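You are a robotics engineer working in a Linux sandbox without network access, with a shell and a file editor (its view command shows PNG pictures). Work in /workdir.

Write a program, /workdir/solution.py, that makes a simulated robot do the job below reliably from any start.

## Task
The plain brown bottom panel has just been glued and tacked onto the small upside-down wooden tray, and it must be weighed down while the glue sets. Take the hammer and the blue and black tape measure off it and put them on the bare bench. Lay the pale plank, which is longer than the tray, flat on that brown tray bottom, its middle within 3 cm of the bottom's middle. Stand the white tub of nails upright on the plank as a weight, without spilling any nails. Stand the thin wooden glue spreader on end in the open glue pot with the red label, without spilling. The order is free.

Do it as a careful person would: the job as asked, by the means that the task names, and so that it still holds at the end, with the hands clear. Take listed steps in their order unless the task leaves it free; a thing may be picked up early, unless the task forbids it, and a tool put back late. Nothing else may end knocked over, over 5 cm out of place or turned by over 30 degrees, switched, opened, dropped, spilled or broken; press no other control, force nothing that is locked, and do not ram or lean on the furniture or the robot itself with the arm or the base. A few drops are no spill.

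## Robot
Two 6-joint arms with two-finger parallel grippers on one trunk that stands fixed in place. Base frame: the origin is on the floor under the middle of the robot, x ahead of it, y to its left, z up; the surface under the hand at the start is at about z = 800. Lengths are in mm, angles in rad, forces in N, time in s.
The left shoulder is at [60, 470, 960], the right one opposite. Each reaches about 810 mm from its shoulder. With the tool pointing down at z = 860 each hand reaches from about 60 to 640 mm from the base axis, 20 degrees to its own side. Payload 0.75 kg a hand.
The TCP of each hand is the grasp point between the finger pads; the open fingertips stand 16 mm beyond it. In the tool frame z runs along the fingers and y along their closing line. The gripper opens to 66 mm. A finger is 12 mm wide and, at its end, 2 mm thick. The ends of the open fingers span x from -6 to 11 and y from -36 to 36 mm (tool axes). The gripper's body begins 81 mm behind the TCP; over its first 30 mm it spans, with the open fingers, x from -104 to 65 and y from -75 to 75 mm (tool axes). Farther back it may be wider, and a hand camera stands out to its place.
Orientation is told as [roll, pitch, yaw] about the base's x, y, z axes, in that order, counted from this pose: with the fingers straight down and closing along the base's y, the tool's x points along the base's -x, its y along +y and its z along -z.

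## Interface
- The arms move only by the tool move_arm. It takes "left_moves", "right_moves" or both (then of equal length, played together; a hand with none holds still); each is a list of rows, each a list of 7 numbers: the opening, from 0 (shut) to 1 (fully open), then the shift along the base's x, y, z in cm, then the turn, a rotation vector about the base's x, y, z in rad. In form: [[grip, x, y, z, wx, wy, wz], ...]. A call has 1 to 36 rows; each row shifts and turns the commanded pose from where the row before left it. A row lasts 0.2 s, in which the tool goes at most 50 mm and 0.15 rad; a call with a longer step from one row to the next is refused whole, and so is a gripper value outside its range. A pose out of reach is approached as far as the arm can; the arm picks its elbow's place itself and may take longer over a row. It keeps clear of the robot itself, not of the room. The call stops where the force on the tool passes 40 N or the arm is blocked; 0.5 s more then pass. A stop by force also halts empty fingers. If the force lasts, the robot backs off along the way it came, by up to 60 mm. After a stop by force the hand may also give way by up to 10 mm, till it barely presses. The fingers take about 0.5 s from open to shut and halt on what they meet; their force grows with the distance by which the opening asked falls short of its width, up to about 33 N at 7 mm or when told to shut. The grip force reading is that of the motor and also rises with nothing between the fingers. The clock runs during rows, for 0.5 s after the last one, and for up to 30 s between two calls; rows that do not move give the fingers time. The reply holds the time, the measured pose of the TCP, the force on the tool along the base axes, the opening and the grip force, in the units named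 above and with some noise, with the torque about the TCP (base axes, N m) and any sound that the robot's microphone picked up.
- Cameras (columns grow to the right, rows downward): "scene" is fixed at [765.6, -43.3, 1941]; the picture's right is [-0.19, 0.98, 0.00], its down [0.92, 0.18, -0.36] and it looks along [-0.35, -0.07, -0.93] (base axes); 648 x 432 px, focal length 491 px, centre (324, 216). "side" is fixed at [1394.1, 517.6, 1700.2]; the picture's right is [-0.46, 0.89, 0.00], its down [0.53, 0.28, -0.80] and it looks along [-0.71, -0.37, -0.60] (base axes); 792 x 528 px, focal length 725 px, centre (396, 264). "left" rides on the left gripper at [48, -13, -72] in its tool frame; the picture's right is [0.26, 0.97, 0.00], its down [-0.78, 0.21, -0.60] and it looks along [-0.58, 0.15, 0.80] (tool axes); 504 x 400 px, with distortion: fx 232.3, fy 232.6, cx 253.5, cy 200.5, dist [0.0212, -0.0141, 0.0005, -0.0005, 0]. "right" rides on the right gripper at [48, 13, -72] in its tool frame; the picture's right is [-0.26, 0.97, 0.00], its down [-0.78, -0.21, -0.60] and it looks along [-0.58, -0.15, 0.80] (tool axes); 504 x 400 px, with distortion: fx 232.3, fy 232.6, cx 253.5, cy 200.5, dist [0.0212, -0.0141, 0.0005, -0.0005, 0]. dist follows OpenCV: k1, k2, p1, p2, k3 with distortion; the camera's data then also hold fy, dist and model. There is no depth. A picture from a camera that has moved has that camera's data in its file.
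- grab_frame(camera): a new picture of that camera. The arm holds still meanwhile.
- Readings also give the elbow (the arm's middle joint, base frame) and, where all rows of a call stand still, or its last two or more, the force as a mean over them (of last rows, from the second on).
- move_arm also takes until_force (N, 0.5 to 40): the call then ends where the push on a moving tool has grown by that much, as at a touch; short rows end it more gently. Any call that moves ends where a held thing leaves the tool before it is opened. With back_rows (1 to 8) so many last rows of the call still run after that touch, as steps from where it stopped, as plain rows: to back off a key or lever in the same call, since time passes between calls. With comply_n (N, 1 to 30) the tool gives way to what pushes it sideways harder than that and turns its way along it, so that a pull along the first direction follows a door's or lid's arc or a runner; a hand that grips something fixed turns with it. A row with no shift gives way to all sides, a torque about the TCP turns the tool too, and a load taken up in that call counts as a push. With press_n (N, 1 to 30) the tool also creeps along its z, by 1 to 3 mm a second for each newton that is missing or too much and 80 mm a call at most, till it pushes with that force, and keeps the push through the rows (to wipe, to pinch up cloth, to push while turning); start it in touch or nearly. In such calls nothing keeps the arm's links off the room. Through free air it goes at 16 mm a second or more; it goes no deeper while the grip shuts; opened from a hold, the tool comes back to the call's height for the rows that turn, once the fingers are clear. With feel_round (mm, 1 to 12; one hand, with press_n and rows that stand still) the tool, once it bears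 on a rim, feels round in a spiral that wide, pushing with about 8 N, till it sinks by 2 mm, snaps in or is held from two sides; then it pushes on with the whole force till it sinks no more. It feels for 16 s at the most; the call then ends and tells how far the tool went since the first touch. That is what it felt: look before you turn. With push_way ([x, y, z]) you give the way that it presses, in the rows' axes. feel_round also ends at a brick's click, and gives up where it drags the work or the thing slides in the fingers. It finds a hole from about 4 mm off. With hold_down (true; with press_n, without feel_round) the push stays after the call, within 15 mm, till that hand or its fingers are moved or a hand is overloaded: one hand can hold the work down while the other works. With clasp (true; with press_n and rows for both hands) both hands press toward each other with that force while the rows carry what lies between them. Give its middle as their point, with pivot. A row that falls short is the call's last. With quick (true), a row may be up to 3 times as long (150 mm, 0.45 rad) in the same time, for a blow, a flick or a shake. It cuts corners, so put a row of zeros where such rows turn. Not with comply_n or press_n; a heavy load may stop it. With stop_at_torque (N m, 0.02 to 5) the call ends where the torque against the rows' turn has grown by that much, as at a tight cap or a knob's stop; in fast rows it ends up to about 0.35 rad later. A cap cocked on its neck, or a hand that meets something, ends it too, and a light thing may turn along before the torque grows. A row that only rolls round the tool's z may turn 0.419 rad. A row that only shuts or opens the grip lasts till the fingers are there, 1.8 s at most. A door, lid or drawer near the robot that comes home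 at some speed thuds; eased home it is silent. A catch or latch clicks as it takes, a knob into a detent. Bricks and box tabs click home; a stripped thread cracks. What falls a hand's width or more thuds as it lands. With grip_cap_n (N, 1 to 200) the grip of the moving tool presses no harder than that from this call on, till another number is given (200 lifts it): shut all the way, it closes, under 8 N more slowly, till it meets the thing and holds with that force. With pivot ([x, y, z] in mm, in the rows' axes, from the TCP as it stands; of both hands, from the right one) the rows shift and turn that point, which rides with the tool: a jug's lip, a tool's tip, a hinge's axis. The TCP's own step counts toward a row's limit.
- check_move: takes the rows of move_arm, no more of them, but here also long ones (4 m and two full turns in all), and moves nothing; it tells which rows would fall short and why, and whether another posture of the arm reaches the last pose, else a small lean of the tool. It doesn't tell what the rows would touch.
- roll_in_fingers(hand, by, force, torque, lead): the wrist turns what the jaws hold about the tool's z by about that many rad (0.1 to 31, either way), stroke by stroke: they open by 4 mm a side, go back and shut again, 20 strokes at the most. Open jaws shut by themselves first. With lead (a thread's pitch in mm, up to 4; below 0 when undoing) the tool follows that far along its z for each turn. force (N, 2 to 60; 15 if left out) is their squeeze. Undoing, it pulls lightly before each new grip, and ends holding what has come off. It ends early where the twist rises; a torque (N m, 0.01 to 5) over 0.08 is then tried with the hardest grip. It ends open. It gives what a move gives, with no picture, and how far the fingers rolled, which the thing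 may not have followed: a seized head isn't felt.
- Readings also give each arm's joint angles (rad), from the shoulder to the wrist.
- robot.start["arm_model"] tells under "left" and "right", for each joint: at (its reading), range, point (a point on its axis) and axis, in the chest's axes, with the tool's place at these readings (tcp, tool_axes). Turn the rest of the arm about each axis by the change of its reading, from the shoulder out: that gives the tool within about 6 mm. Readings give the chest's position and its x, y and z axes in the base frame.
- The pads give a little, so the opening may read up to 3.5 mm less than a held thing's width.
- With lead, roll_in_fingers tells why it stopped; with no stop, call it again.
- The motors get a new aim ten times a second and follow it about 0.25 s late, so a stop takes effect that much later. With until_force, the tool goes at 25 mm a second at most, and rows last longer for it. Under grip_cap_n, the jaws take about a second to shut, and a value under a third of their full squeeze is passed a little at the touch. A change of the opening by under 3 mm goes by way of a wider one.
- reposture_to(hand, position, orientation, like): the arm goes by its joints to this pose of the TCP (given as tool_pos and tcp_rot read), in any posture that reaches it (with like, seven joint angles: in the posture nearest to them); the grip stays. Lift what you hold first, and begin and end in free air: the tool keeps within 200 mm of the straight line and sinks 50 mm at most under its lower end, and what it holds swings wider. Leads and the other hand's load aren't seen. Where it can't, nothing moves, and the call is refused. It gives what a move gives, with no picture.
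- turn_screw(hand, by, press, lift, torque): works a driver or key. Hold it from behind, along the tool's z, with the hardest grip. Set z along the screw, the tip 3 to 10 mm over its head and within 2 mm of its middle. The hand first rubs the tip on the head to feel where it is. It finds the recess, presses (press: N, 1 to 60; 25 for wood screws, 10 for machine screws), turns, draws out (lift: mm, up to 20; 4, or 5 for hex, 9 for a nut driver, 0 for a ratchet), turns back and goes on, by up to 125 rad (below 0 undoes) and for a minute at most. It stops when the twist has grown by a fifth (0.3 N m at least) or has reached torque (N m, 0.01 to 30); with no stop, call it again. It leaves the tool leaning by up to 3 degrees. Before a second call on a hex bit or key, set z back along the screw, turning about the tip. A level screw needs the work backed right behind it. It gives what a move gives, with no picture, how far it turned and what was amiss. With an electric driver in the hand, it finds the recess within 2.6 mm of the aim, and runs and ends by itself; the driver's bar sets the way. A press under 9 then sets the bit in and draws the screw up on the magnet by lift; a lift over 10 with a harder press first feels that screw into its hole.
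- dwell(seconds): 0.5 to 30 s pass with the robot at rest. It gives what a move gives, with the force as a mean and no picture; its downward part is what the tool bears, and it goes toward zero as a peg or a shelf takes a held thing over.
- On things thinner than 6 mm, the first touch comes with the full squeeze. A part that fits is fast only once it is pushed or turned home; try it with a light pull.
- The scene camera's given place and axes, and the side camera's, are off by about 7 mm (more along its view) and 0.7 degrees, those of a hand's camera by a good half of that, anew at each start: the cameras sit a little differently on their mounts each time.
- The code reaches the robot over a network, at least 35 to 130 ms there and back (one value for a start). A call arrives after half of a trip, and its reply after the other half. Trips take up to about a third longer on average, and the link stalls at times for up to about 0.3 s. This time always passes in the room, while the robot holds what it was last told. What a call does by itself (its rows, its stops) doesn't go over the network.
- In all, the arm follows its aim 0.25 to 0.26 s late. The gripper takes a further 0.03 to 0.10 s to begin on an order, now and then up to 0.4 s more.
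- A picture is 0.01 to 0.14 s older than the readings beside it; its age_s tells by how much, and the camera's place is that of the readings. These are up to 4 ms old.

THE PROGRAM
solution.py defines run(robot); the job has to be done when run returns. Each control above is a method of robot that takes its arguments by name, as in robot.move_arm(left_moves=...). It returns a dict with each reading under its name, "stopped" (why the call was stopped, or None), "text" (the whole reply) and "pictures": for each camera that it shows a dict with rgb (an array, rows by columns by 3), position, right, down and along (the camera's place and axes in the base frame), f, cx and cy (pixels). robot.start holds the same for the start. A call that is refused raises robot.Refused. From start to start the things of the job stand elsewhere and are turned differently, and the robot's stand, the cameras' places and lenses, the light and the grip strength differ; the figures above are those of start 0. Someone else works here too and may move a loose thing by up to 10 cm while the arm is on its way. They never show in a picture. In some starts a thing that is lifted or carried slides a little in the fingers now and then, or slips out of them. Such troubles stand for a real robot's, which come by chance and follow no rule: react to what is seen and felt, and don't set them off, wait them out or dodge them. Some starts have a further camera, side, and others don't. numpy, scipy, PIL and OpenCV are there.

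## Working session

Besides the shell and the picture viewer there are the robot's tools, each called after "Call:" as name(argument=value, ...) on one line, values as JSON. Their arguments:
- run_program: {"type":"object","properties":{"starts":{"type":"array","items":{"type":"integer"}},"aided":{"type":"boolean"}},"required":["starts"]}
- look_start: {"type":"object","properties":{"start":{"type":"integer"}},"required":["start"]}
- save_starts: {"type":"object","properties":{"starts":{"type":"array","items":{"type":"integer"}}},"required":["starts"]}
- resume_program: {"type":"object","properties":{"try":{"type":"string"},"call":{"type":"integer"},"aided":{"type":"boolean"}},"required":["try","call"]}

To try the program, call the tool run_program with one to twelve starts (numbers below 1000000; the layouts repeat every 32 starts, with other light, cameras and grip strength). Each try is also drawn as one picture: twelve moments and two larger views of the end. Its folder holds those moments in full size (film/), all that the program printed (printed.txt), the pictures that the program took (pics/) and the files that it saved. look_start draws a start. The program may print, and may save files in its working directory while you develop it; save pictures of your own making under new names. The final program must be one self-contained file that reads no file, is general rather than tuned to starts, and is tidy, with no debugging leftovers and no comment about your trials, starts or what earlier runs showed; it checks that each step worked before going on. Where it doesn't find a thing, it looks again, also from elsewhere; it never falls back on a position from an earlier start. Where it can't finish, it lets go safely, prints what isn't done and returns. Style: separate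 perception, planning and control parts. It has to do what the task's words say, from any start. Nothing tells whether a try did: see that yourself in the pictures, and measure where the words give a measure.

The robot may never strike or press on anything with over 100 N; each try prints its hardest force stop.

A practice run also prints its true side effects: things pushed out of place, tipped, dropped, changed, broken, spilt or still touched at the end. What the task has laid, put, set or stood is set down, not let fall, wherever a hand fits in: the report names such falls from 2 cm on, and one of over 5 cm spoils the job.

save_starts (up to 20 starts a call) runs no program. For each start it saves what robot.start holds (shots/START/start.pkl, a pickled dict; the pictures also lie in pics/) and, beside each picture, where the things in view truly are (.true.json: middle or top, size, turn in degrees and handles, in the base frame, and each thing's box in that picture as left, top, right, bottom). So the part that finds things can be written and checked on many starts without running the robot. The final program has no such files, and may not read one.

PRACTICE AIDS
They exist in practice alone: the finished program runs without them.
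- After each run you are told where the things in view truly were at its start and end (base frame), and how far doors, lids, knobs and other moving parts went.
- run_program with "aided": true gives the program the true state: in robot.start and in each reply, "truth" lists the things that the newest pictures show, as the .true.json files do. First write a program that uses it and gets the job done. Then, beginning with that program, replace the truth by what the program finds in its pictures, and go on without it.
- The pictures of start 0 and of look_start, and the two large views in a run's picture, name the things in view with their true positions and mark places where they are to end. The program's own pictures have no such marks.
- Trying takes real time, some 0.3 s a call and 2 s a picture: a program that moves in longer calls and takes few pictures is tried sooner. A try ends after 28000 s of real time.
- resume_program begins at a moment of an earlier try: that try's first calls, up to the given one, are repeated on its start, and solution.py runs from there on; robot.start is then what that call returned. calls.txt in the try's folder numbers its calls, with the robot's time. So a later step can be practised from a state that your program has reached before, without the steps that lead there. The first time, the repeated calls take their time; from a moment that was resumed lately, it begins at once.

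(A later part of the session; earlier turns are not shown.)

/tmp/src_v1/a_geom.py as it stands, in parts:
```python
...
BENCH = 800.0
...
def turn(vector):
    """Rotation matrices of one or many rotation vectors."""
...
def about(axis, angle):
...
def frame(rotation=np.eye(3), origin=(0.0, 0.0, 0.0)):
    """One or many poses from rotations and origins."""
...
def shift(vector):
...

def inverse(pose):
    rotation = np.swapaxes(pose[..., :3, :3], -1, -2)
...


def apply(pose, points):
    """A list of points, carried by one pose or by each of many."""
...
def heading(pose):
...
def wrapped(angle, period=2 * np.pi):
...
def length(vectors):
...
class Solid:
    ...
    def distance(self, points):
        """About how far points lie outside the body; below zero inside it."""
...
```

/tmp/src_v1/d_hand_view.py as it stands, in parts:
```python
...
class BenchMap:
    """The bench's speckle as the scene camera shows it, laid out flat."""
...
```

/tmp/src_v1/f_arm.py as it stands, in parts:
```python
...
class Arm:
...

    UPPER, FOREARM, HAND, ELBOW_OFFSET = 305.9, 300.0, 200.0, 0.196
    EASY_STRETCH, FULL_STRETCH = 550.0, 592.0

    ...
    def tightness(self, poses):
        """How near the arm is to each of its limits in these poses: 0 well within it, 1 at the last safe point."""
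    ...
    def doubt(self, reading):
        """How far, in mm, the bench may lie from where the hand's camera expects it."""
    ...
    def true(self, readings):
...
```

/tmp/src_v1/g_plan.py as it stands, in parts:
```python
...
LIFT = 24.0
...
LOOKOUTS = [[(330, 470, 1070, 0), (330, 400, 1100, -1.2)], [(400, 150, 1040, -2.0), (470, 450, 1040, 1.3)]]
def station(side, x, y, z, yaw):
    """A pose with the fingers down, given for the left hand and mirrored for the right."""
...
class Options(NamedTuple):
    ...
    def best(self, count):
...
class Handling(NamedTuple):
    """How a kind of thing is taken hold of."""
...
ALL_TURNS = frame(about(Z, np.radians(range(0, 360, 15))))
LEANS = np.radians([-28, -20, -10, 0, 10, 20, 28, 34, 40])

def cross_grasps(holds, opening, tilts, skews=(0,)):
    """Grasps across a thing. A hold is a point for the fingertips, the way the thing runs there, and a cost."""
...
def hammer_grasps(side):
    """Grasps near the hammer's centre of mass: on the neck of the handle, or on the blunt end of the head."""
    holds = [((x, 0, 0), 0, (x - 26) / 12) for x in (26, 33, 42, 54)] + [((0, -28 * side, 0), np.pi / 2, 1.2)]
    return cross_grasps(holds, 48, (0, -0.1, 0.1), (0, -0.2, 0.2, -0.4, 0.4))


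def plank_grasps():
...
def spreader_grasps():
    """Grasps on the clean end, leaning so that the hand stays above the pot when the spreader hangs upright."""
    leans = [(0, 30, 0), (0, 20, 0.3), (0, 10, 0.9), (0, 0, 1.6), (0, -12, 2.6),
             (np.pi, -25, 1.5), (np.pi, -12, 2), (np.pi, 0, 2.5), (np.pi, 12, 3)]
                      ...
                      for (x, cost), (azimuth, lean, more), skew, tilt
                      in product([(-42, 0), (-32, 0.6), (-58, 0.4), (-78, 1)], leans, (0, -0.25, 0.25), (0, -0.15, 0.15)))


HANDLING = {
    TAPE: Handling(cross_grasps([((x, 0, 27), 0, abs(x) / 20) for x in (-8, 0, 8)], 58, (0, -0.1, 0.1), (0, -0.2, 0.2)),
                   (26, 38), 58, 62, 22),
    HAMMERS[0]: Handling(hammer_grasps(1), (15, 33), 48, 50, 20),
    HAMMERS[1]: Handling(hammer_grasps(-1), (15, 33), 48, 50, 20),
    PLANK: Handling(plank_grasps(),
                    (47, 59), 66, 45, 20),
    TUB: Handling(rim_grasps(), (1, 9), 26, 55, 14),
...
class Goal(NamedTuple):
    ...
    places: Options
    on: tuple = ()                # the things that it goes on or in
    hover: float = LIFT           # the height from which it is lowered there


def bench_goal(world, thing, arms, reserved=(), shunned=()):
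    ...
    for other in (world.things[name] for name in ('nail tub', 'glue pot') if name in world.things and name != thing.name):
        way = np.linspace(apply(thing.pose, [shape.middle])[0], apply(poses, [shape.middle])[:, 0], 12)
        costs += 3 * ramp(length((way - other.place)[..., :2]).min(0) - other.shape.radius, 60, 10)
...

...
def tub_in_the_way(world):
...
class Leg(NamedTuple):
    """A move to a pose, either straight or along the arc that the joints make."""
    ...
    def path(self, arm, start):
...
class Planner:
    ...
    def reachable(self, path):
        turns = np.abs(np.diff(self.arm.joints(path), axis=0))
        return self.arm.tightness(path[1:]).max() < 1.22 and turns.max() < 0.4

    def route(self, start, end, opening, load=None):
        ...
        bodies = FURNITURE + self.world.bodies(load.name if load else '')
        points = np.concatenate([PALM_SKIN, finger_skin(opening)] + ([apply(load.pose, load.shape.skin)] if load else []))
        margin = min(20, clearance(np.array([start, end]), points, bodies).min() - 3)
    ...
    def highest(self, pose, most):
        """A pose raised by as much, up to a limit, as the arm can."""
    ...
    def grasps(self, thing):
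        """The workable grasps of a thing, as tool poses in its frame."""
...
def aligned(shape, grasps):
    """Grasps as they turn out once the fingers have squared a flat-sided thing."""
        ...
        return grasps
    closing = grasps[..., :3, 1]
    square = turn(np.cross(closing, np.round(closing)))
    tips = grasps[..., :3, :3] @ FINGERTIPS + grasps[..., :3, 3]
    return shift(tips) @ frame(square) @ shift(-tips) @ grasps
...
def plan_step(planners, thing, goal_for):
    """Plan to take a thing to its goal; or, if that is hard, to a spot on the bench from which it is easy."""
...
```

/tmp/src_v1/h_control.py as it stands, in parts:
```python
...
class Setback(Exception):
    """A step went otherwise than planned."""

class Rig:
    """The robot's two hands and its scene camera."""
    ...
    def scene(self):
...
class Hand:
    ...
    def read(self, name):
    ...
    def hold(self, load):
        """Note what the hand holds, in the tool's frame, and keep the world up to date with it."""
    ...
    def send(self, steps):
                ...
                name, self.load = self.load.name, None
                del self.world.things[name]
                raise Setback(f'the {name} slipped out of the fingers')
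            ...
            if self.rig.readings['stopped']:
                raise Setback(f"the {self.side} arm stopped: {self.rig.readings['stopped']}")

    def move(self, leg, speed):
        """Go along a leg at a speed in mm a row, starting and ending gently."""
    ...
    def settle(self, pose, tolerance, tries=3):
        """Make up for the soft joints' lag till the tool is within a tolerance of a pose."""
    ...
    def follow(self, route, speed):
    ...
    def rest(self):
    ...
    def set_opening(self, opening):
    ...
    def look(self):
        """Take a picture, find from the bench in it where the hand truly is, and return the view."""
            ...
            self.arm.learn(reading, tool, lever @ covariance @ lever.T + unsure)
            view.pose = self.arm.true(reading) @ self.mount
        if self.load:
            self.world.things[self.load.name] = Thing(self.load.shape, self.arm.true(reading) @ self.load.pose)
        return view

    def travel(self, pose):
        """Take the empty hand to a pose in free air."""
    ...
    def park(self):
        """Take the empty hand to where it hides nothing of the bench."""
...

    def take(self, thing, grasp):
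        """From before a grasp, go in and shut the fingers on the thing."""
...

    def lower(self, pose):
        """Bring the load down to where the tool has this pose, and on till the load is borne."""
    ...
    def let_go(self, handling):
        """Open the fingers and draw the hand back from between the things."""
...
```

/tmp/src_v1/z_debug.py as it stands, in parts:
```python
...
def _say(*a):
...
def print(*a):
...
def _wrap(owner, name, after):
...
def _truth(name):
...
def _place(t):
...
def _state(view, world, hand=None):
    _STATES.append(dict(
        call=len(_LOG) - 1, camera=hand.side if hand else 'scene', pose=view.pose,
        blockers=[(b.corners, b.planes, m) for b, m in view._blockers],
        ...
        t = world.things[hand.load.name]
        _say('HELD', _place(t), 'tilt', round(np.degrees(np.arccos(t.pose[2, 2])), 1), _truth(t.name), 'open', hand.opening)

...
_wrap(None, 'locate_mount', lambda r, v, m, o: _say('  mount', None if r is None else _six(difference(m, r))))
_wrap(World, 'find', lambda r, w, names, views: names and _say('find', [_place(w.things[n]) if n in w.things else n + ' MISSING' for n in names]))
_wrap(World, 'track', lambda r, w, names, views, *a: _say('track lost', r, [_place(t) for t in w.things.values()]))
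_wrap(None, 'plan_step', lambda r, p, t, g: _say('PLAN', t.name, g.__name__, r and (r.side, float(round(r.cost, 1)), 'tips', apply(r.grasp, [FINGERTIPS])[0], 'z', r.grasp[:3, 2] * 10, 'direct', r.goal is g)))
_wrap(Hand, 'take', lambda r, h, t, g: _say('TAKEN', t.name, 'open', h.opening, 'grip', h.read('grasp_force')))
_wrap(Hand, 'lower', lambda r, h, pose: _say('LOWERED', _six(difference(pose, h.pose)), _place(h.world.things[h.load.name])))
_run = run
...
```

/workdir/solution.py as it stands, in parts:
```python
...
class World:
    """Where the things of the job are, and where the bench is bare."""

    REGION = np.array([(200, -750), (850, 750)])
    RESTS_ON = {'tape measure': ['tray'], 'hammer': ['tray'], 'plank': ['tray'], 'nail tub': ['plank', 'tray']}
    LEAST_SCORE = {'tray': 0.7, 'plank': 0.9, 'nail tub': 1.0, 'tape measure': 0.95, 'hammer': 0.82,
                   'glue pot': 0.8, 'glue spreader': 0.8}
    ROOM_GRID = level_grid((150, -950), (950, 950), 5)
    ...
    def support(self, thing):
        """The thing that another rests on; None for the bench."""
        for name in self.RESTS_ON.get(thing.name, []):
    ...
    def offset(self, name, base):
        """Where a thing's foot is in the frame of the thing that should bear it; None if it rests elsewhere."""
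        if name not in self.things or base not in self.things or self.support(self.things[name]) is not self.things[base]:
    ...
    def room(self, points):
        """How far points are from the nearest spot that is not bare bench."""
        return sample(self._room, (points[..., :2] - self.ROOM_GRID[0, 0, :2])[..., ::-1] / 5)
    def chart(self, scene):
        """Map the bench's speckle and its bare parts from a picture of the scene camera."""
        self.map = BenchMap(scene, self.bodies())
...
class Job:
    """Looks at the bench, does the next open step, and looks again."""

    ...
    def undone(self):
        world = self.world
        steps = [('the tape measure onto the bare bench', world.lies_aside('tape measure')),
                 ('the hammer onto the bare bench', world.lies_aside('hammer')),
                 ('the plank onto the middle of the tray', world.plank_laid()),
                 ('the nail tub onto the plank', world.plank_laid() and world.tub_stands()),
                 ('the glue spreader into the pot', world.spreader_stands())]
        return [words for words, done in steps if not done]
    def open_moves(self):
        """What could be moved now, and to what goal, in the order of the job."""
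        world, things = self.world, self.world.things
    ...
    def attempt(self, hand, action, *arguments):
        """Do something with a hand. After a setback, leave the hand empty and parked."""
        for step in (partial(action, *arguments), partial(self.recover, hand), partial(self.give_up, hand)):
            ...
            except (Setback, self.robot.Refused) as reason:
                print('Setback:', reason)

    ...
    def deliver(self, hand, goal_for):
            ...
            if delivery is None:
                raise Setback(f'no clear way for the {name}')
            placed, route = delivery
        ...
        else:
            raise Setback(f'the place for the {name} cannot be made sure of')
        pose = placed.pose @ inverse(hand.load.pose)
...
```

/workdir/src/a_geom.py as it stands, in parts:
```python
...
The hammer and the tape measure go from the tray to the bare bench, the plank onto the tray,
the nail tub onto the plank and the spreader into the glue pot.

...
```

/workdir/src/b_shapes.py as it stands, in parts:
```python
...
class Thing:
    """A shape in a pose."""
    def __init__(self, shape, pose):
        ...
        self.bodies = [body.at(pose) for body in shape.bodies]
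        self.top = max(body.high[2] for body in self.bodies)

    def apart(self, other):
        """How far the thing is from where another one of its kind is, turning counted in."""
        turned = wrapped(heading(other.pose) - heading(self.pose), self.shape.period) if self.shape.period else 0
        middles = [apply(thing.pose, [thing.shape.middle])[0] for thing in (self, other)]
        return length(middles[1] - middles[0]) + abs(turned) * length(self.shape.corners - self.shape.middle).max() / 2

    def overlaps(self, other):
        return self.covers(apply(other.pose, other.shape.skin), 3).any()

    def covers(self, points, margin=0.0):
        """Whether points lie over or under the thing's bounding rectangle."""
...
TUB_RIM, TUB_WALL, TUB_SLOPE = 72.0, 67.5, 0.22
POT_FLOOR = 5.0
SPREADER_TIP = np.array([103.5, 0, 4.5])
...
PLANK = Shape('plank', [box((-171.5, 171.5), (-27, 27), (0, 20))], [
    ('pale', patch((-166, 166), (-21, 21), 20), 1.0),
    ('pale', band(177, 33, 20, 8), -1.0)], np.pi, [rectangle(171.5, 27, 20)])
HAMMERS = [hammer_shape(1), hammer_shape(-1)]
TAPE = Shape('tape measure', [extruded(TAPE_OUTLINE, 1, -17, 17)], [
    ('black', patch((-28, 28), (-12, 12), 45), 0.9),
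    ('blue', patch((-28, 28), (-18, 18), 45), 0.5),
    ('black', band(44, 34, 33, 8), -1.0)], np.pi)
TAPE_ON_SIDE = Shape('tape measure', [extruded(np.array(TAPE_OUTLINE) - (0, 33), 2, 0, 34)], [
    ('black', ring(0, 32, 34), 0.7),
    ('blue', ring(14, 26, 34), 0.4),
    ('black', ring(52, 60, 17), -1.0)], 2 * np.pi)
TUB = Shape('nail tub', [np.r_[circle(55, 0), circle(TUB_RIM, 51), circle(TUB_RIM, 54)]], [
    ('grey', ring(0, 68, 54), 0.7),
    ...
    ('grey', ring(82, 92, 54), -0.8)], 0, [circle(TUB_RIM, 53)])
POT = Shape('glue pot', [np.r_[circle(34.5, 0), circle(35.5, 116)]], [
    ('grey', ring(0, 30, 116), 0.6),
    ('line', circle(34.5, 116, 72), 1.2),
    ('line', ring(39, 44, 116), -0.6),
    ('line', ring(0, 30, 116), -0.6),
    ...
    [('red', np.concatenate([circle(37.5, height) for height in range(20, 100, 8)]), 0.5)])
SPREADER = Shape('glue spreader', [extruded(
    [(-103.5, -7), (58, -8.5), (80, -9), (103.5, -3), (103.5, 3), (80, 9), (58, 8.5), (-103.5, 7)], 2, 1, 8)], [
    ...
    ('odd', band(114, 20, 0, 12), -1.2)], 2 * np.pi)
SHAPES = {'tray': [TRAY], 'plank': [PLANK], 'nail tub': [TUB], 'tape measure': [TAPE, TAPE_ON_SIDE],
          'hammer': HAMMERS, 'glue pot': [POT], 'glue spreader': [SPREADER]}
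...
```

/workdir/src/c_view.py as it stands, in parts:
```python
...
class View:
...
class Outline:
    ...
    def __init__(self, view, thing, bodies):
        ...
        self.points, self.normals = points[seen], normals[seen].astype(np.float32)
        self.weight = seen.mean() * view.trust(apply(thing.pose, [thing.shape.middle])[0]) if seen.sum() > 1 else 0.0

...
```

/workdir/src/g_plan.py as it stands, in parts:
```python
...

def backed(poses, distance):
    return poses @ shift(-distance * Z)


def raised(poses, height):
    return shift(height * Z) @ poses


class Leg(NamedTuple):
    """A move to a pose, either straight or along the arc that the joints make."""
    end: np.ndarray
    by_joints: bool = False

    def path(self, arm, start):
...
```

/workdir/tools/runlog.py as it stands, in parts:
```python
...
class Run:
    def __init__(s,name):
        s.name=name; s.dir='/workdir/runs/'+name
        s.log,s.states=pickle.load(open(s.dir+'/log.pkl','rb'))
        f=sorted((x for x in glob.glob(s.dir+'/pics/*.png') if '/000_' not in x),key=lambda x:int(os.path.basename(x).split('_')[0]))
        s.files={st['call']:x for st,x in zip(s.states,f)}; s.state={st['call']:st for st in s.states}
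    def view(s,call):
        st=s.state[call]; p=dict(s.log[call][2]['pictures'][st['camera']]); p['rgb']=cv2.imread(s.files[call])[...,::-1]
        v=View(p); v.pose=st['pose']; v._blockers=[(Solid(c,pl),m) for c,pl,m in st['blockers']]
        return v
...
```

```bash
cd /workdir && python3 - <<'EOF'
import re
def sub(f,a,b,c=1):
    s=open('src/'+f).read(); assert a in s,(f,a); open('src/'+f,'w').write(s.replace(a,b,c))

# shapes: no tape on its side
s=open('src/b_shapes.py').read()
s=re.sub(r"TAPE_ON_SIDE = Shape\(.*?2 \* np.pi\)\n","",s,flags=re.S,count=1).replace("[TAPE, TAPE_ON_SIDE]","[TAPE]")
open('src/b_shapes.py','w').write(s)
sub('b_shapes.py',"""        self.top = max(body.high[2] for body in self.bodies)
""","""        self.middle = apply(pose, [shape.middle])[0]
        self.top = max(body.high[2] for body in self.bodies)

    @property
    def skin(self):
        return apply(self.pose, self.shape.skin)

    @property
    def level(self):
        return self.pose[2, 2] > 0.7
""")
sub('b_shapes.py',"""        middles = [apply(thing.pose, [thing.shape.middle])[0] for thing in (self, other)]
        return length(middles[1] - middles[0]) + abs(turned) * length(self.shape.corners - self.shape.middle).max() / 2
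""","""        return length(other.middle - self.middle) + abs(turned) * length(self.shape.corners - self.shape.middle).max() / 2
""")
sub('b_shapes.py',"self.covers(apply(other.pose, other.shape.skin), 3)","self.covers(other.skin, 3)")
sub('c_view.py',"view.trust(apply(thing.pose, [thing.shape.middle])[0])","view.trust(thing.middle)")
sub('a_geom.py',"""def inverse(pose):""","""def raised(poses, height):
    return shift(height * Z) @ poses


def backed(poses, distance):
    return poses @ shift(-distance * Z)


def inverse(pose):""")
sub('g_plan.py',"""def backed(poses, distance):
    return poses @ shift(-distance * Z)


def raised(poses, height):
    return shift(height * Z) @ poses


""","")
EOF
cat > src/e_world.py <<'EOF'
from d_hand_view import *


LEAST_SCORE = {'tray': 0.8, 'plank': 1.0, 'nail tub': 1.05, 'tape measure': 0.9, 'hammer': 0.82,
               'glue pot': 0.8, 'glue spreader': 0.85}


class Rating(NamedTuple):
    """What the views say of a thing in a certain place."""
    thing: Thing
    edges: float          # how clearly its outline shows
    weight: float         # how much of its outline is in view, summed over the views
    colours: float        # how well its colours agree; None if they are hidden

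    @property
    def surplus(self):
        least = LEAST_SCORE[self.thing.name]
        return self.edges + (least - 0.6 if self.colours is None else self.colours / 2) - least

    @property
    def good(self):
        return self.colours is not None and self.surplus > 0 and self.edges > 0.45 and self.weight > 0.3

    @property
    def doubtful(self):
        return self.surplus < 0.1

    @property
    def merit(self):
        return (self.surplus + 0.25) * self.weight


class World:
    """Where the things of the job are, and where the bench is bare.

    things    the last known place of each thing
    lost      the things that no longer show there
    fallen    the things that slipped from the hand and have not been set down since
    """

    REGION = np.array([(200, -750), (850, 750)])
    RESTS_ON = {'tape measure': ['tray'], 'hammer': ['tray'], 'plank': ['tray'], 'nail tub': ['plank', 'tray']}
    ROOM_GRID = level_grid((150, -950), (950, 950), 5)

    def __init__(self):
        self.things, self.lost, self.fallen = {}, set(), set()
        self.map = self._room = None

    def knows(self, *names):
        return all(name in self.things and name not in self.lost for name in names)

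    def bodies(self, *but):
        return [body for name, thing in self.things.items() if name not in but for body in thing.bodies]

    def support(self, thing):
        """The thing that another rests on; None for the bench."""
        for base in filter(None, map(self.things.get, self.RESTS_ON.get(thing.name, []))):
            if abs(base.top - thing.place[2]) < 8 and base.covers([thing.middle], 12)[0]:
                return base
        return None

    def height_above_ground(self, thing):
        """How far a thing could sink before it meets the bench or another thing."""
        skin = thing.skin
        grounds = [np.where(other.covers(skin), other.top, BENCH) for other in self.things.values()
                   if other.name != thing.name]
        return (skin[:, 2] - np.max([np.full(len(skin), BENCH), *grounds], 0)).min()

    def offset(self, name, base):
        """Where a thing's foot is in the frame of the thing that should bear it; None if it rests elsewhere."""
        if not self.knows(name) or base not in self.things or self.support(self.things[name]) is not self.things[base]:
            return None
        return apply(inverse(self.things[base].pose), [self.things[name].place])[0, :2]

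    def lies_aside(self, name):
        return self.knows(name) and name not in self.fallen and self.things[name].place[2] < BENCH + 5

    def plank_laid(self):
        offset = self.offset('plank', 'tray')
        return offset is not None and length(offset) < 23 and 'plank' not in self.fallen

    def tub_stands(self):
        offset = self.offset('nail tub', 'plank')
        return offset is not None and (np.abs(offset) < (60, 16)).all() and 'nail tub' not in self.fallen

    def spreader_stands(self):
        return self.knows('glue spreader') and not self.things['glue spreader'].level

    def room(self, points):
        """How far points are from the nearest spot that is not bare bench."""
        return sample(self._room, (points[..., :2] - self.ROOM_GRID[0, 0, :2])[..., ::-1] / 5)

    def chart(self, scene):
        """Map the bench's speckle and its bare parts from a picture of the scene camera."""
        self.map = BenchMap(scene, self.bodies())
        pixels = scene.project(self.ROOM_GRID)
        foreign = np.maximum(scene.looks['odd'], scene.looks['flat'])
        bare = (smooth(sample(foreign, pixels), 0.8) < 0.5) & scene.frames(pixels)
        bare &= sample(scene.uncovered(self.bodies(), 0), pixels) > 0.5
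        self._room = 5 * cv2.distanceTransform(bare.astype(np.uint8), cv2.DIST_L2, 5)

    def put(self, thing):
        """Note that a thing has been set down."""
        self.things[thing.name] = thing
        self.fallen.discard(thing.name)

    def drop(self, name):
        """Note that a thing has fallen out of the hand: it lies somewhere below where it was."""
        held = self.things[name]
        level = frame(about(Z, heading(held.pose)), held.middle) @ shift(-held.shape.middle)
        self.things[name] = Thing(held.shape, raised(level, -self.height_above_ground(Thing(held.shape, level))))
        self.lost.add(name)
        self.fallen.add(name)

    def track(self, names, views, watched=()):
        """Follow known things to where the views show them, and note as lost those that should show and do not.

        Things that are watched are fitted anew and sought nearby even where they seem to be in place.
        """
        for name in (name for name in SHAPES if name in names and self.knows(name)):
            known = self._rate(self.things[name], views)
            if known.weight < 0.15 or (name not in watched and known.edges > 0.6):
                continue
            if known.thing.level:
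                known = self._follow(known, views, 0.03 if name in watched else -0.1)
            else:
                known = max(known, self._seek_in_pot(views), key=lambda each: each.merit)
            self.things[name] = known.thing
            if known.edges < 0.42 and known.weight > 0.4:
                self.lost.add(name)

    def find(self, names, views, reach=np.inf):
        """Seek things within a reach of where they last were, or all over the bench if they are yet unseen."""
        for name in (name for name in SHAPES if name in names):
            last = self.things.get(name)
            found = self._seek_in_pot(views) if last and not last.level else None
            if not found or found.edges < 0.55:
                found = self._search(name, views, self._around(last, reach) if last else self.REGION)
            if found:
                self.things[name] = found.thing
                self.lost.discard(name)
            elif last:
                self.lost.add(name)

    def seek_in_hand(self, thing, pads, views):
        """A held thing where the views show it, if it has slid or swung between the finger pads; else None."""
        bodies = self.bodies(thing.name, *self.lost)
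        before = edge_evidence(views, thing, bodies)[0]
        slid = fit(views, thing, bodies, (6, 0, 4, 0, 0.08, 0), pads)
        after, weight = edge_evidence(views, slid, bodies)
        return slid if after > max(before + 0.15, 0.6) and weight > 0.25 else None

    def _around(self, thing, reach):
        return np.clip(thing.place[:2] + np.array([[-reach], [reach]]), *self.REGION)

    def _in_front(self, thing):
        """The bodies that may hide a part of a thing."""
        foot = min(body.low[2] for body in thing.bodies)
        return [body for body in self.bodies(thing.name, *self.lost) if body.high[2] > foot + 3]

    def _refit(self, thing, views):
        return fit_resting(views, thing, self._in_front(thing))

    def _rate(self, thing, views):
        bodies = self._in_front(thing)
        colours = [likeness(view, thing, bodies) for view in views if thing.level and view.trust(thing.place)]
        colours = max((each for each in colours if each is not None), default=None)
        return Rating(thing, *edge_evidence(views, thing, bodies), colours)

    def _follow(self, known, views, leniency):
        """The rating of a resting thing after a new fit; or at another place nearby, if that is clearly better."""
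        refitted = self._rate(self._refit(known.thing, views), views)
        if refitted.edges > max(known.edges - leniency, 0.55):
            known = refitted
        other = self._search(known.thing.name, views, self._around(known.thing, 130), known.thing)
        better = other and other.merit > known.merit + 0.06 * known.weight
        return other if better and (known.doubtful or other.thing.overlaps(known.thing)) else known

    def _seek_in_pot(self, views):
        """The rating of the likeliest way in which the spreader leans on the pot's rim."""
        pot, bodies = self.things['glue pot'], self.bodies('glue spreader', *self.lost - {'glue pot'})
        ratings = []
        for azimuth, lean in product(np.radians(range(0, 360, 8)), (0.18, 0.27, 0.37, 0.47)):
            rim = frame(about(Z, azimuth), pot.place) @ shift((POT_MOUTH - 5, 0, POT.height))
            pose = rim @ frame(about(Y, np.pi / 2 + lean)) @ shift((POT.height - POT_FLOOR) / np.cos(lean) * X - SPREADER_TIP)
            ratings.append((self._rate(Thing(SPREADER, pose), views), rim))
        ratings.sort(key=lambda pair: -pair[0].merit)
        fitted = [fit(views, rating.thing, bodies, (2, 2, 0, 0.04, 0.04, 0.3), rim) for rating, rim in ratings[:5]]
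        return max((self._rate(thing, views) for thing in fitted), key=lambda each: each.merit)

    def _guesses(self, name, views, region):
        supports = [self.things[other] for other in self.RESTS_ON.get(name, []) if other in self.things]
        for view, shape, support in product(views, SHAPES[name], [None] + supports):
            low, high = np.clip(region, view.eye[:2] - view.range, view.eye[:2] + view.range)
            if support:
                low = np.maximum(low, support.bodies[0].low[:2] - shape.radius / 2)
                high = np.minimum(high, support.bodies[0].high[:2] + shape.radius / 2)
            if (high - low > 6).all():
                poses = candidates(view, shape, support.top if support else BENCH, low, high, 4)
                yield from (Thing(shape, pose) for pose in poses)

    def _slid(self, thing, views):
        """A long thing, moved along itself to where its ends show best."""
        if thing.shape.radius < 100:
            return thing
        bodies = self._in_front(thing)
        slid = [Thing(thing.shape, thing.pose @ shift(step * X)) for step in sorted(range(-105, 106, 7), key=abs)]
        evidence = np.array([edge_evidence(views, each, bodies) for each in slid])
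        return slid[np.argmax((evidence[:, 0] - 0.45) * evidence[:, 1])]

    def _search(self, name, views, region, known=None):
        """The rating of the likeliest place of a thing within a region; None if none is good enough."""
        guesses = [*self._guesses(name, views, region), *([self._slid(known, views)] if known else [])]
        ratings = [self._rate(self._refit(guess, views), views) for guess in guesses if self._possible(guess, 12)]
        return max((each for each in ratings if each.good and self._possible(each.thing, 7)),
                   key=lambda each: each.merit, default=None)

    def _possible(self, thing, overlap):
        """Whether a thing is borne by what is under it and runs through none of the things found before it."""
        earlier = filter(self.knows, list(SHAPES)[:list(SHAPES).index(thing.name)])
        if any(body.distance(thing.skin).min() < -overlap for name in earlier for body in self.things[name].bodies):
            return False
        return thing.place[2] < BENCH + 5 or self.support(thing) is not None
EOF
sed -i 's/^POT_FLOOR = 5.0/POT_FLOOR, POT_MOUTH = 5.0, 32.0/' src/b_shapes.py
cat tools/det0.py | head -40; grep -n "TAPE_ON_SIDE" -r tools src
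```

```text
from data import *
from c_view import *
import time
from multiprocessing import Pool
cv2.setNumThreads(1)
SH={'tray':TRAY,'hammer':HAMMERS[0],'tape':TAPE,'plank':PLANK,'tub':TUB,'pot':POT,'spreader':SPREADER}
def true_thing(n,t):
    sh=SH[n]; foot=852 if n in('hammer','tape') else 800
    yaw=np.radians(t['yaw'])+(np.pi if n in('hammer','spreader') else 0); R=about(Z,yaw)
    p=np.array(t['centre'])-R@sh.middle; p[2]=foot
    return Thing(sh,frame(R,p))
def one(s):
    d,th=load(s); v=View(d['pictures']['scene']); out=[]
    dark=cv2.morphologyEx((v.rgb.max(2)<100).astype(np.uint8),cv2.MORPH_OPEN,np.ones((5,5)))
    n_,lab,st,_=cv2.connectedComponentsWithStats(dark); arm=(st[lab,4]>2500)&(lab>0); arm=cv2.dilate(arm.astype(np.uint8),np.ones((9,9))).astype(np.float32)
    T={n:true_thing(n,th[NAMES[n]]) for n in SH if NAMES[n] in th}
    for n in sys.argv[1:]:
        if n not in T: continue
        tt=T[n]; occ=sample(arm,v.project(apply(tt.pose,tt.shape.skin))).mean()
        t0=time.time()
        C=candidates(v,SH[n],tt.place[2],(220,-700),(800,750),6); t1=time.time(); R=[]
        for p in C:
            t,sup=fit_resting([v],Thing(SH[n],p),[]); lk=likeness(v,t,[])
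            e=length(t.place-tt.place); ey=abs(wrapped(heading(t.pose)-heading(tt.pose),SH[n].period)) if SH[n].period else 0
            R.append((e<45 and ey<0.2,sup,lk if lk is not None else -1,t.place-tt.place,np.degrees(ey),t.place))
        out.append((s,n,occ,R,t1-t0,time.time()-t1))
    return out
if __name__=='__main__':
    res=sum(Pool(2).map(one,starts()),[])
    pickle.dump(res,open('/tmp/det.pkl','wb'))
    for n in sys.argv[1:]:
        rr=[r for r in res if r[1]==n and r[2]<0.03]; good=[];bad=[]
        for s,_,occ,R,a,b in rr:
            g=[r for r in R if r[0]]; w=[r for r in R if not r[0]]
            if not g: print(n,s,'MISSED',[(r[3].round(),round(r[4])) for r in R[:2]]); continue
            g=max(g,key=lambda r:r[1]+r[2]/2); good.append((g[1],g[2],g[4],s))
            if w: w=max(w,key=lambda r:r[1]+r[2]/2); bad.append((w[1],w[2],g[1]+g[2]/2-w[1]-w[2]/2,s,*w[5][:2]))
        good=np.array(good);bad=np.array(bad).reshape(-1,6); pc=lambda a:np.percentile(a,[0,5,50,95,100]).round(2)
        print(n,len(rr),'time',np.mean([r[4:] for r in rr],0).round(2),'\n  good sup',pc(good[:,0]),'like',pc(good[:,1]),'yawerr',pc(good[:,2]))
        if len(bad): print('  bad  sup',pc(bad[:,0]),'like',pc(bad[:,1]),'margin',pc(bad[:,2])); print('  worst',[tuple(float(round(x,2)) for x in b) for b in bad[np.argsort(bad[:,2])[:3]]])
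tools/world0.py:20:        if e>45 or ey>0.2 or abs(f.place[2]-tt.place[2])>5 or (f.shape is TAPE_ON_SIDE): msg+=f' {n} WRONG(vis {vis:.2f} at {f.place.round()} e {e:.0f} {ey:.2f} score {score and round(score,2)})'
tools/det1.py:13:        ok=lambda t:t.shape is not TAPE_ON_SIDE and t.apart(tt)<45 and abs(t.place[2]-tt.place[2])<5
```

```bash
cd /workdir && python3 - <<'EOF'
import re
def sub(f,a,b,c=1):
    s=open('src/'+f).read(); assert a in s,(f,a); open('src/'+f,'w').write(s.replace(a,b,c))
sub('f_arm.py',"EASY_STRETCH, FULL_STRETCH = 550.0, 592.0","EASY_STRETCH, FULL_STRETCH = 545.0, 586.0")
sub('g_plan.py',"""        return self.arm.tightness(path[1:]).max() < 1.22 and turns.max() < 0.4
""","""        tightness = self.arm.tightness(path)
        return (tightness < np.maximum(tightness[:, :1], 1) + 0.03).all() and turns.max() < 0.4
""")
sub('g_plan.py',"LEANS = np.radians([-28, -20, -10, 0, 10, 20, 28, 34, 40])","LEANS = np.radians([-28, -20, -10, 0, 10, 20, 28, 34, 40, 46, 52])")
sub('g_plan.py',"""    holds = [((x, 0, 0), 0, (x - 26) / 12) for x in (26, 33, 42, 54)] + [((0, -28 * side, 0), np.pi / 2, 1.2)]
    return cross_grasps(holds, 48, (0, -0.1, 0.1), (0, -0.2, 0.2, -0.4, 0.4))
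""","""    holds = [((x, 0, 0), 0, (x - 26) / 10) for x in (26, 33, 42, 54)] + [((0, -28 * side, 0), np.pi / 2, 1.2)]
    return cross_grasps(holds, 48, (0, -0.1, 0.1), (0, -0.2, 0.2, -0.4, 0.4))
""")
sub('g_plan.py','''    """Grasps on the clean end, leaning so that the hand stays above the pot when the spreader hangs upright."""
''','''    """Grasps on the clean part, at best leaning so that the hand stays above the pot when the spreader hangs upright."""
    holds = [(-42, 0), (-32, 0.6), (-58, 0.4), (-78, 1), (-5, 2), (30, 2.5)]
''')
sub('g_plan.py',"in product([(-42, 0), (-32, 0.6), (-58, 0.4), (-78, 1)], leans,","in product(holds, leans,")
sub('g_plan.py',"""    closing = grasps[..., :3, 1]
    square = turn(np.cross(closing, np.round(closing)))
""","""    square = about(Z, -wrapped(np.arctan2(grasps[..., 1, 1], grasps[..., 0, 1]), np.pi / 2))
""")
sub('g_plan.py',"np.linspace(apply(thing.pose, [shape.middle])[0], apply","np.linspace(thing.middle, apply")
sub('g_plan.py',"[apply(load.pose, load.shape.skin)] if load","[load.skin] if load")
sub('g_plan.py',"""    PLANK: Handling(plank_grasps(),
                    (47, 59), 66, 45, 20),""","""    PLANK: Handling(plank_grasps(), (47, 59), 66, 45, 20),""")

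# control
sub('h_control.py','''class Rig:''','''class Stop(Setback):
    """The arm stopped short of its aim."""


class Rig:''')
sub('h_control.py',"del self.world.things[name]","self.world.drop(name)")
sub('h_control.py','''raise Setback(f"the {self.side} arm stopped: {self.rig.readings['stopped']}")''','''raise Stop(f"the {self.side} arm {self.rig.readings['stopped']}")''')
sub('h_control.py',"""            view.pose = self.arm.true(reading) @ self.mount
        if self.load:
""","""            view.pose = self.arm.true(reading) @ self.mount
        view.range = 550 * min(1, 4 / self.arm.doubt(reading))
        if self.load:
""")
s=open('src/h_control.py').read()
a=s.index("    def take(self"); b=s.index("    def lower(self")
s=s[:a]+'''    def go_in(self, pose, handling):
        """From before a grasp, bring the open fingers round a thing."""
        self.set_opening(handling.opening)
        self.settle(backed(pose, handling.standoff - 8), 2.5)
        for distance in (18, 6):
            self.move(Leg(backed(pose, distance)), self.SLOW)
        self.settle(pose, 1.5, 2)

    def take(self, thing, grasp):
        """Shut the fingers on a thing, and check by their opening that they have it."""
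        handling = HANDLING[thing.shape]
        self.set_opening(0)
        if not handling.width[0] < self.opening < handling.width[1]:
            self.let_go(handling)
            raise Setback(f'the fingers missed the {thing.name}')
        self.hold(Thing(thing.shape, inverse(aligned(thing.shape, grasp))))

    def lift(self, height=LIFT):
        lifted = raised(self.pose, LIFT) if height <= LIFT else self.planner.highest(self.pose, height)
        self.move(Leg(lifted), self.SLOW)
        self.settle(lifted, 4, 2)

    def inspect(self, views):
        """Check how the load sits in the fingers; returns whether it has slid."""
        thing = self.world.things[self.load.name]
        tool = thing.pose @ inverse(self.load.pose)
        slid = self.world.seek_in_hand(thing, tool @ shift(FINGERTIPS - 6 * Z), views)
        if slid is None or length(slid.skin - thing.skin).max() < 8:
            return False
        self.hold(Thing(slid.shape, inverse(tool) @ slid.pose))
        return True

'''+s[b:]
open('src/h_control.py','w').write(s)
EOF
cat > src/i_job.py <<'EOF'
from h_control import *


# ======================================================================================
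# The job
# ======================================================================================

class Job:
    """Looks at the bench, does the next open step, and looks again."""

    MOST_TRIES = 7

    def __init__(self, robot):
        self.robot, self.world = robot, World()
        self.rig = Rig(robot, self.world)
        self.hands = list(self.rig.hands.values())
        self.tries, self.searches = Counter(), Counter()

    def run(self):
        for hand in self.hands:
            self.attempt(hand, hand.park)
        while True:
            self.survey()
            name, plan = self.next_move()
            if plan is None:
                break
            self.tries[name] += 1
            hand = self.rig.hands[plan.side]
            self.attempt(hand, self.transfer, hand, name, plan)
        for words in self.undone():
            print('Not done, or not seen to be done:', words)

    def undone(self):
        world = self.world
        steps = [('the tape measure onto the bare bench', world.lies_aside('tape measure')),
                 ('the hammer onto the bare bench', world.lies_aside('hammer')),
                 ('the plank onto the middle of the tray', world.plank_laid()),
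                 ('the nail tub onto the plank', world.plank_laid() and world.tub_stands()),
                 ('the glue spreader into the pot', world.spreader_stands())]
        return [words for words, done in steps if not done]

    def open_moves(self):
        """What could be moved now, and to what goal, in the order of the job."""
        world, tools = self.world, ('tape measure', 'hammer')
        if world.knows('tray'):
            yield from ((name, aside_goal) for name in tools if not world.lies_aside(name))
            if world.plank_laid():
                if not world.tub_stands():
                    yield 'nail tub', tub_goal
            elif world.knows('plank') and not any(world.offset(name, 'tray') is not None for name in tools):
                if 'nail tub' in world.things and tub_in_the_way(world):
                    yield 'nail tub', aside_goal
                else:
                    yield 'plank', plank_goal
        if world.knows('glue pot') and not world.spreader_stands():
            yield 'glue spreader', pot_goal

    def next_move(self):
        for name, goal_for in self.open_moves():
            if self.world.knows(name) and self.tries[name] < self.MOST_TRIES:
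                plan = plan_step([hand.planner for hand in self.hands], self.world.things[name], goal_for)
                if plan:
                    return name, plan
        return None, None

    def survey(self):
        """Bring the world up to date from the scene camera, and from nearby for things that have to be sought."""
        world, scene = self.world, self.rig.scene()
        reach = 220 if world.things else np.inf
        world.track(SHAPES, [scene], SHAPES)
        sought = [name for name in SHAPES if not world.knows(name) and self.searches[name] < self.MOST_TRIES]
        self.searches.update(sought)
        world.find(sought, [scene], reach)
        world.chart(scene)
        views = [scene]
        for lookouts in LOOKOUTS:
            if sought:
                for hand in self.hands:
                    self.attempt(hand, self.tour, hand, lookouts, views)
                world.find(sought, views, reach)
                world.chart(scene)
                sought = [name for name in sought if not world.knows(name)]

    def tour(self, hand, lookouts, views):
        for lookout in lookouts:
            hand.travel(station(hand.side, *lookout))
            views.append(hand.look())
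        hand.park()

    def attempt(self, hand, action, *arguments):
        """Do something with a hand. After a setback, leave the hand empty and parked."""
        for step in (partial(action, *arguments), partial(self.recover, hand), partial(self.give_up, hand)):
            try:
                return step()
            except (Setback, self.robot.Refused) as reason:
                print('Setback:', reason)

    def recover(self, hand):
        """Put a load aside on the bare bench, and park."""
        hand.rest()
        if hand.load:
            self.deliver(hand, aside_goal)
        else:
            hand.lift(60)
        hand.park()

    def give_up(self, hand):
        """Set a load down where it is, and park."""
        if hand.load:
            hand.lower(raised(hand.pose, -self.world.height_above_ground(self.world.things[hand.load.name])))
            hand.let_go(HANDLING[hand.load.shape])
        hand.park()

    def transfer(self, hand, name, plan):
        self.approach(hand, name, plan.grasp)
        hand.take(self.world.things[name], plan.grasp)
        hand.lift()
        hand.inspect([hand.look()])
        self.deliver(hand, plan.goal)
        hand.park()

    def approach(self, hand, name, grasp):
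        """Bring the fingers round a thing, looking on the way whether everything is still in its place."""
        world, handling = self.world, HANDLING[self.world.things[name].shape]
        before = backed(world.things[name].pose @ grasp, handling.standoff)
        for pose in (hand.planner.highest(before, 90), before):
            hand.travel(pose)
            changed = self.changes([hand.look(), self.rig.scene()], [name])
            if changed:
                raise Setback(f"not where it was: {', '.join(changed)}")
        thing = world.things[name]
        hand.go_in(thing.pose @ grasp, handling)
        world.track([name], [hand.look(), self.rig.scene()])
        world.lost.discard(name)
        if thing.apart(world.things[name]) > 12:
            hand.let_go(handling)
            raise Setback(f'not where it was: {name}')

    def changes(self, views, watched, held=None):
        """Follow the things in new views; returns those that have moved, and the watched ones that are lost."""
        world = self.world
        before = {name: thing for name, thing in world.things.items() if name != held}
        world.track(before, views, watched)
        return [name for name, thing in before.items()
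                if (name in watched and name in world.lost) or thing.apart(world.things[name]) > 15]

    def deliver(self, hand, goal_for):
        """Set the load down at its goal, and let go of it."""
        handling = HANDLING[hand.load.shape]
        placed, hover = self.carry(hand, goal_for)
        pose = placed.pose @ inverse(hand.load.pose)
        hand.settle(raised(pose, hover), 2.5)
        hand.lower(pose)
        hand.let_go(handling)
        self.world.put(placed)
        self.world.track([placed.name], [hand.look()])

    def carry(self, hand, goal_for):
        """Take the load to above its goal, and make sure of both from there. Returns its place and its height above it."""
        world, name = self.world, hand.load.name
        for _ in range(4):
            goal = goal_for(world, world.things[name], hand.arm)
            delivery = hand.planner.delivery(hand.pose, hand.load, goal)
            if delivery is None:
                raise Setback(f'no clear way for the {name}')
            placed, route = delivery
            arrived = True
            try:
                hand.follow(route, HANDLING[hand.load.shape].speed)
            except Stop as reason:
                print('Setback:', reason)
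                arrived = False
            views = [hand.look(), self.rig.scene()]
            slid = hand.inspect(views)
            changed = self.changes(views, goal.on[-1:], name)
            if not world.knows(*goal.on[-1:]):
                break
            if arrived and not slid and not changed:
                return placed, goal.hover
        raise Setback(f'the place for the {name} cannot be made sure of')


def run(robot):
    Job(robot).run()
EOF
python3 - <<'EOF'
def sub(f,a,b,c=1):
    s=open('/workdir/'+f).read(); assert a in s,(f,a); open('/workdir/'+f,'w').write(s.replace(a,b,c))
sub('src/z_debug.py',"lambda r, w, names, views: names and _say('find', [_place(w.things[n]) if n in w.things else n + ' MISSING' for n in names]))","lambda r, w, names, views, *a: names and _say('find', [_place(w.things[n]) if w.knows(n) else n + ' MISSING' for n in names]))")
sub('src/z_debug.py',"_say('track lost', r,","_say('track lost', list(w.lost),")
sub('src/z_debug.py',"np.arccos(t.pose[2, 2])","np.arccos(np.clip(t.pose[2, 2], -1, 1))")
sub('src/z_debug.py',"_wrap(Hand, 'lower'","""_wrap(Hand, 'inspect', lambda r, h, views: r and _say('SLID', _place(h.world.things[h.load.name]), 'tilt', round(np.degrees(np.arccos(np.clip(h.world.things[h.load.name].pose[2, 2], -1, 1))), 1)))
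_wrap(World, '_seek_in_pot', lambda r, w, views: _say('IN POT', _place(r.thing), 'tilt', round(np.degrees(np.arccos(r.thing.pose[2, 2]))), 'edges', round(r.edges, 2), round(r.weight, 2), _truth('glue spreader')))
_wrap(Hand, 'lower'""")
sub('src/z_debug.py',"pose=view.pose,","pose=view.pose, range=view.range,")
sub('tools/runlog.py',"v.pose=st['pose'];","v.pose=st['pose']; v.range=st.get('range',550 if st['camera']!='scene' else np.inf);")
sub('tools/det1.py',"t.shape is not TAPE_ON_SIDE and ","")
sub('src/g_plan.py',"on: tuple = ()                # the things that it goes on or in","on: tuple = ()                # the things that it goes on or in")
EOF
python3 tools/build.py; python3 -c "import solution"
cat > tools/track1.py <<'EOF'
"""replay track on logged looks with the true places: count false losses and moves"""
from runlog import *
def one(name):
    r=Run(name); TT=true_things(r); out=[]; calls=[s['call'] for s in r.states]
    first=[s['call'] for s in r.states if s['camera']=='scene'][1]
    for k,c in enumerate(calls):
        if c<first: continue
        st=r.state[c]
        if st['camera']=='scene':
            prev=r.state[calls[k-1]]
            views=[r.view(calls[k-1]),r.view(c)] if prev['camera']!='scene' and calls[k-1]==c-1 else [r.view(c)]
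            held=prev.get('load') if len(views)==2 else None
        else:
            if k+1<len(calls) and calls[k+1]==c+1: continue
            views=[r.view(c)]; held=st.get('load')
        est=r.things(c); true,fresh=TT[c]; hn=ALL[held[0]].name if held else None
        w=World(); w.things={n:(t if n==hn or (n in true and t.apart(true[n])<14 and abs(t.place[2]-true[n].place[2])<5) else true.get(n)) for n,t in est.items()}
        w.things={n:t for n,t in w.things.items() if t is not None}
        names=[n for n in w.things if n!=hn and w.things[n].level]
        before=dict(w.things); t0=time.time()
        rat={n:w._rate(before[n],views) for n in names}
        w.track(names,views,names if len(views)==1 and st['camera']=='scene' else ())
        for n in names:
            d=before[n].apart(w.things[n]); e=true[n].apart(w.things[n]) if n in true else -1
            out.append((name,c,''.join('s' if v.range==np.inf else 'h' for v in views),n,rat[n].edges,rat[n].weight,n in w.lost,d,e,n in fresh,time.time()-t0))
    return out
if __name__=='__main__':
    names=[os.path.basename(x) for p in sys.argv[1:] for x in sorted(glob.glob('/workdir/runs/'+p+'*'))]
    res=sum(Pool(2).map(one,names,1),[]); pickle.dump(res,open('/tmp/track1.pkl','wb'))
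    for n in SHAPES:
        for kind in ('s','hs','h'):
            e=[r[4] for r in res if r[3]==n and r[2]==kind and r[5]>0.4]
            if e: print(n,kind,len(e),np.percentile(e,[0,2,10,50]).round(2).tolist(),'lost',sum(r[6] for r in res if r[3]==n and r[2]==kind),'moved',sum(r[7]>12 for r in res if r[3]==n and r[2]==kind))
    for r in res:
        if (r[6] or r[7]>12) and r[2]!='h': print(r[0],r[1],r[2],r[3],f'edges {r[4]:.2f} w {r[5]:.2f}','LOST' if r[6] else '',f'moved {r[7]:.0f} err {r[8]:.0f}',r[9])
    print('time',np.mean([r[10] for r in res]))
EOF
cd tools && export OMP_NUM_THREADS=1 && export PYTHONPATH=/workdir/src && time timeout 570 python3 track1.py 014_start33 014_start37 014_start47 012_start32
```

```text
1868 linesTraceback (most recent call last):
  File "/workdir/tools/track1.py", line 2, in <module>
    from runlog import *
  File "/workdir/tools/runlog.py", line 1, in <module>
    from det0 import *
  File "/workdir/tools/det0.py", line 1, in <module>
    from data import *
  File "/workdir/tools/data.py", line 3, in <module>
    from mont import mont
  File "/workdir/tools/mont.py", line 1, in <module>
    import cv2,sys,numpy as np
ModuleNotFoundError: No module named 'cv2'

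real	0m0.147s
user	0m0.114s
sys	0m0.026s
```

```bash
cd /workdir/tools && export OMP_NUM_THREADS=1 && head -3 data.py && time timeout 570 python3 track1.py 014_start33 014_start37 014_start47 012_start32
```

```text
import sys,pickle,json,glob,os; sys.path[:0]=['/workdir/src','/workdir/tools']
import numpy as np
from mont import montmultiprocessing.pool.RemoteTraceback: 
"""
Traceback (most recent call last):
  File "/workdir/tools/track1.py", line 4, in one
    r=Run(name); TT=true_things(r); out=[]; calls=[s['call'] for s in r.states]
                    ~~~~~~~~~~~^^^
  File "/workdir/tools/runlog.py", line 33, in true_things
    f,dy=to_map(r); last={}; out={}; hs=r.things([s['call'] for s in r.states if s['camera']=='scene'][1]).get('hammer')
         ~~~~~~^^^
  File "/workdir/tools/runlog.py", line 21, in to_map
    c=[s['call'] for s in r.states if s['camera']=='scene'][1]; T=r.things(c); tr={}
                                                                  ~~~~~~~~^^^
  File "/workdir/tools/runlog.py", line 16, in things
    def things(s,call): return {n:Thing(ALL[i],p) for n,(i,p) in s.state[call]['things'].items()}
                                        ~~~^^^
IndexError: list index out of range
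"""

The above exception was the direct cause of the following exception:

Traceback (most recent call last):
  File "/workdir/tools/track1.py", line 29, in <module>
    res=sum(Pool(2).map(one,names,1),[]); pickle.dump(res,open('/tmp/track1.pkl','wb'))
            ~~~~~~~~~~~^^^^^^^^^^^^^
IndexError: list index out of range

real	0m1.221s
user	0m1.103s
sys	0m0.148s
```

```bash
cd /workdir/tools && export OMP_NUM_THREADS=1 && python3 - <<'EOF'
s=open('runlog.py').read()
s=s.replace("        f=sorted((x","""        if int(name[:3])<=14:
            for st in s.states:
                st['things']={n:(i-(i>3),p) for n,(i,p) in st['things'].items()}
                if st.get('load'): st['load']=(st['load'][0]-(st['load'][0]>3),st['load'][1])
        f=sorted((x""")
open('runlog.py','w').write(s)
EOF
time timeout 570 python3 track1.py 014_start33 014_start37 014_start47 012_start32
```

```text
multiprocessing.pool.RemoteTraceback: 
"""
Traceback (most recent call last):
  File "/workdir/tools/track1.py", line 4, in one
    r=Run(name); TT=true_things(r); out=[]; calls=[s['call'] for s in r.states]
  File "/workdir/tools/runlog.py", line 9, in __init__
    s.log,s.states=pickle.load(open(s.dir+'/log.pkl','rb'))
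                               ~~~~^^^^^^^^^^^^^^^^^^^^^^^
FileNotFoundError: [Errno 2] No such file or directory: '/workdir/runs/012_start32/log.pkl'
"""

The above exception was the direct cause of the following exception:

Traceback (most recent call last):
  File "/workdir/tools/track1.py", line 29, in <module>
    res=sum(Pool(2).map(one,names,1),[]); pickle.dump(res,open('/tmp/track1.pkl','wb'))
            ~~~~~~~~~~~^^^^^^^^^^^^^
FileNotFoundError: [Errno 2] No such file or directory: '/workdir/runs/012_start32/log.pkl'

real	1m36.071s
user	2m57.752s
sys	0m0.665s
```

```bash
cd /workdir/tools && export OMP_NUM_THREADS=1 && time timeout 570 python3 track1.py 014_
```

```text
tray s 43 [0.69, 0.7, 0.74, 0.92] lost 0 moved 0
tray hs 122 [0.32, 0.42, 0.75, 0.92] lost 3 moved 0
tray h 2 [0.65, 0.66, 0.67, 0.73] lost 0 moved 0
plank s 36 [0.77, 0.77, 0.87, 1.0] lost 0 moved 0
plank hs 91 [0.43, 0.75, 0.88, 1.0] lost 0 moved 0
plank h 12 [0.0, 0.07, 0.35, 0.98] lost 0 moved 0
nail tub s 42 [0.78, 0.93, 0.99, 1.0] lost 0 moved 0
nail tub hs 106 [0.85, 0.93, 0.95, 1.0] lost 0 moved 0
nail tub h 9 [0.5, 0.53, 0.66, 0.74] lost 0 moved 0
tape measure s 43 [0.65, 0.7, 0.73, 0.85] lost 0 moved 0
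tape measure hs 114 [0.54, 0.6, 0.72, 0.84] lost 0 moved 0
tape measure h 6 [0.22, 0.24, 0.35, 0.75] lost 0 moved 0
hammer s 43 [0.49, 0.62, 0.69, 0.78] lost 0 moved 0
hammer hs 112 [0.54, 0.65, 0.69, 0.77] lost 0 moved 0
hammer h 9 [0.23, 0.31, 0.63, 0.82] lost 0 moved 1
glue pot s 43 [0.67, 0.7, 0.72, 0.84] lost 0 moved 0
glue pot hs 111 [0.66, 0.7, 0.74, 0.84] lost 0 moved 0
glue pot h 9 [0.51, 0.51, 0.53, 0.7] lost 0 moved 1
glue spreader s 38 [0.49, 0.49, 0.49, 0.68] lost 0 moved 0
glue spreader hs 108 [0.34, 0.43, 0.48, 0.69] lost 0 moved 1
glue spreader h 6 [0.55, 0.57, 0.62, 0.71] lost 0 moved 0
014_start33 268 hs glue spreader edges 0.48 w 1.00  moved 13 err 3 True
014_start33 331 hs tray edges 0.33 w 0.53 LOST moved 0 err 10 True
014_start33 335 hs tray edges 0.32 w 0.53 LOST moved 0 err 10 True
014_start33 352 hs tray edges 0.35 w 0.58 LOST moved 0 err 10 True
time 0.9770080688151908
real	3m24.457s
user	4m52.077s
sys	0m1.050s
```

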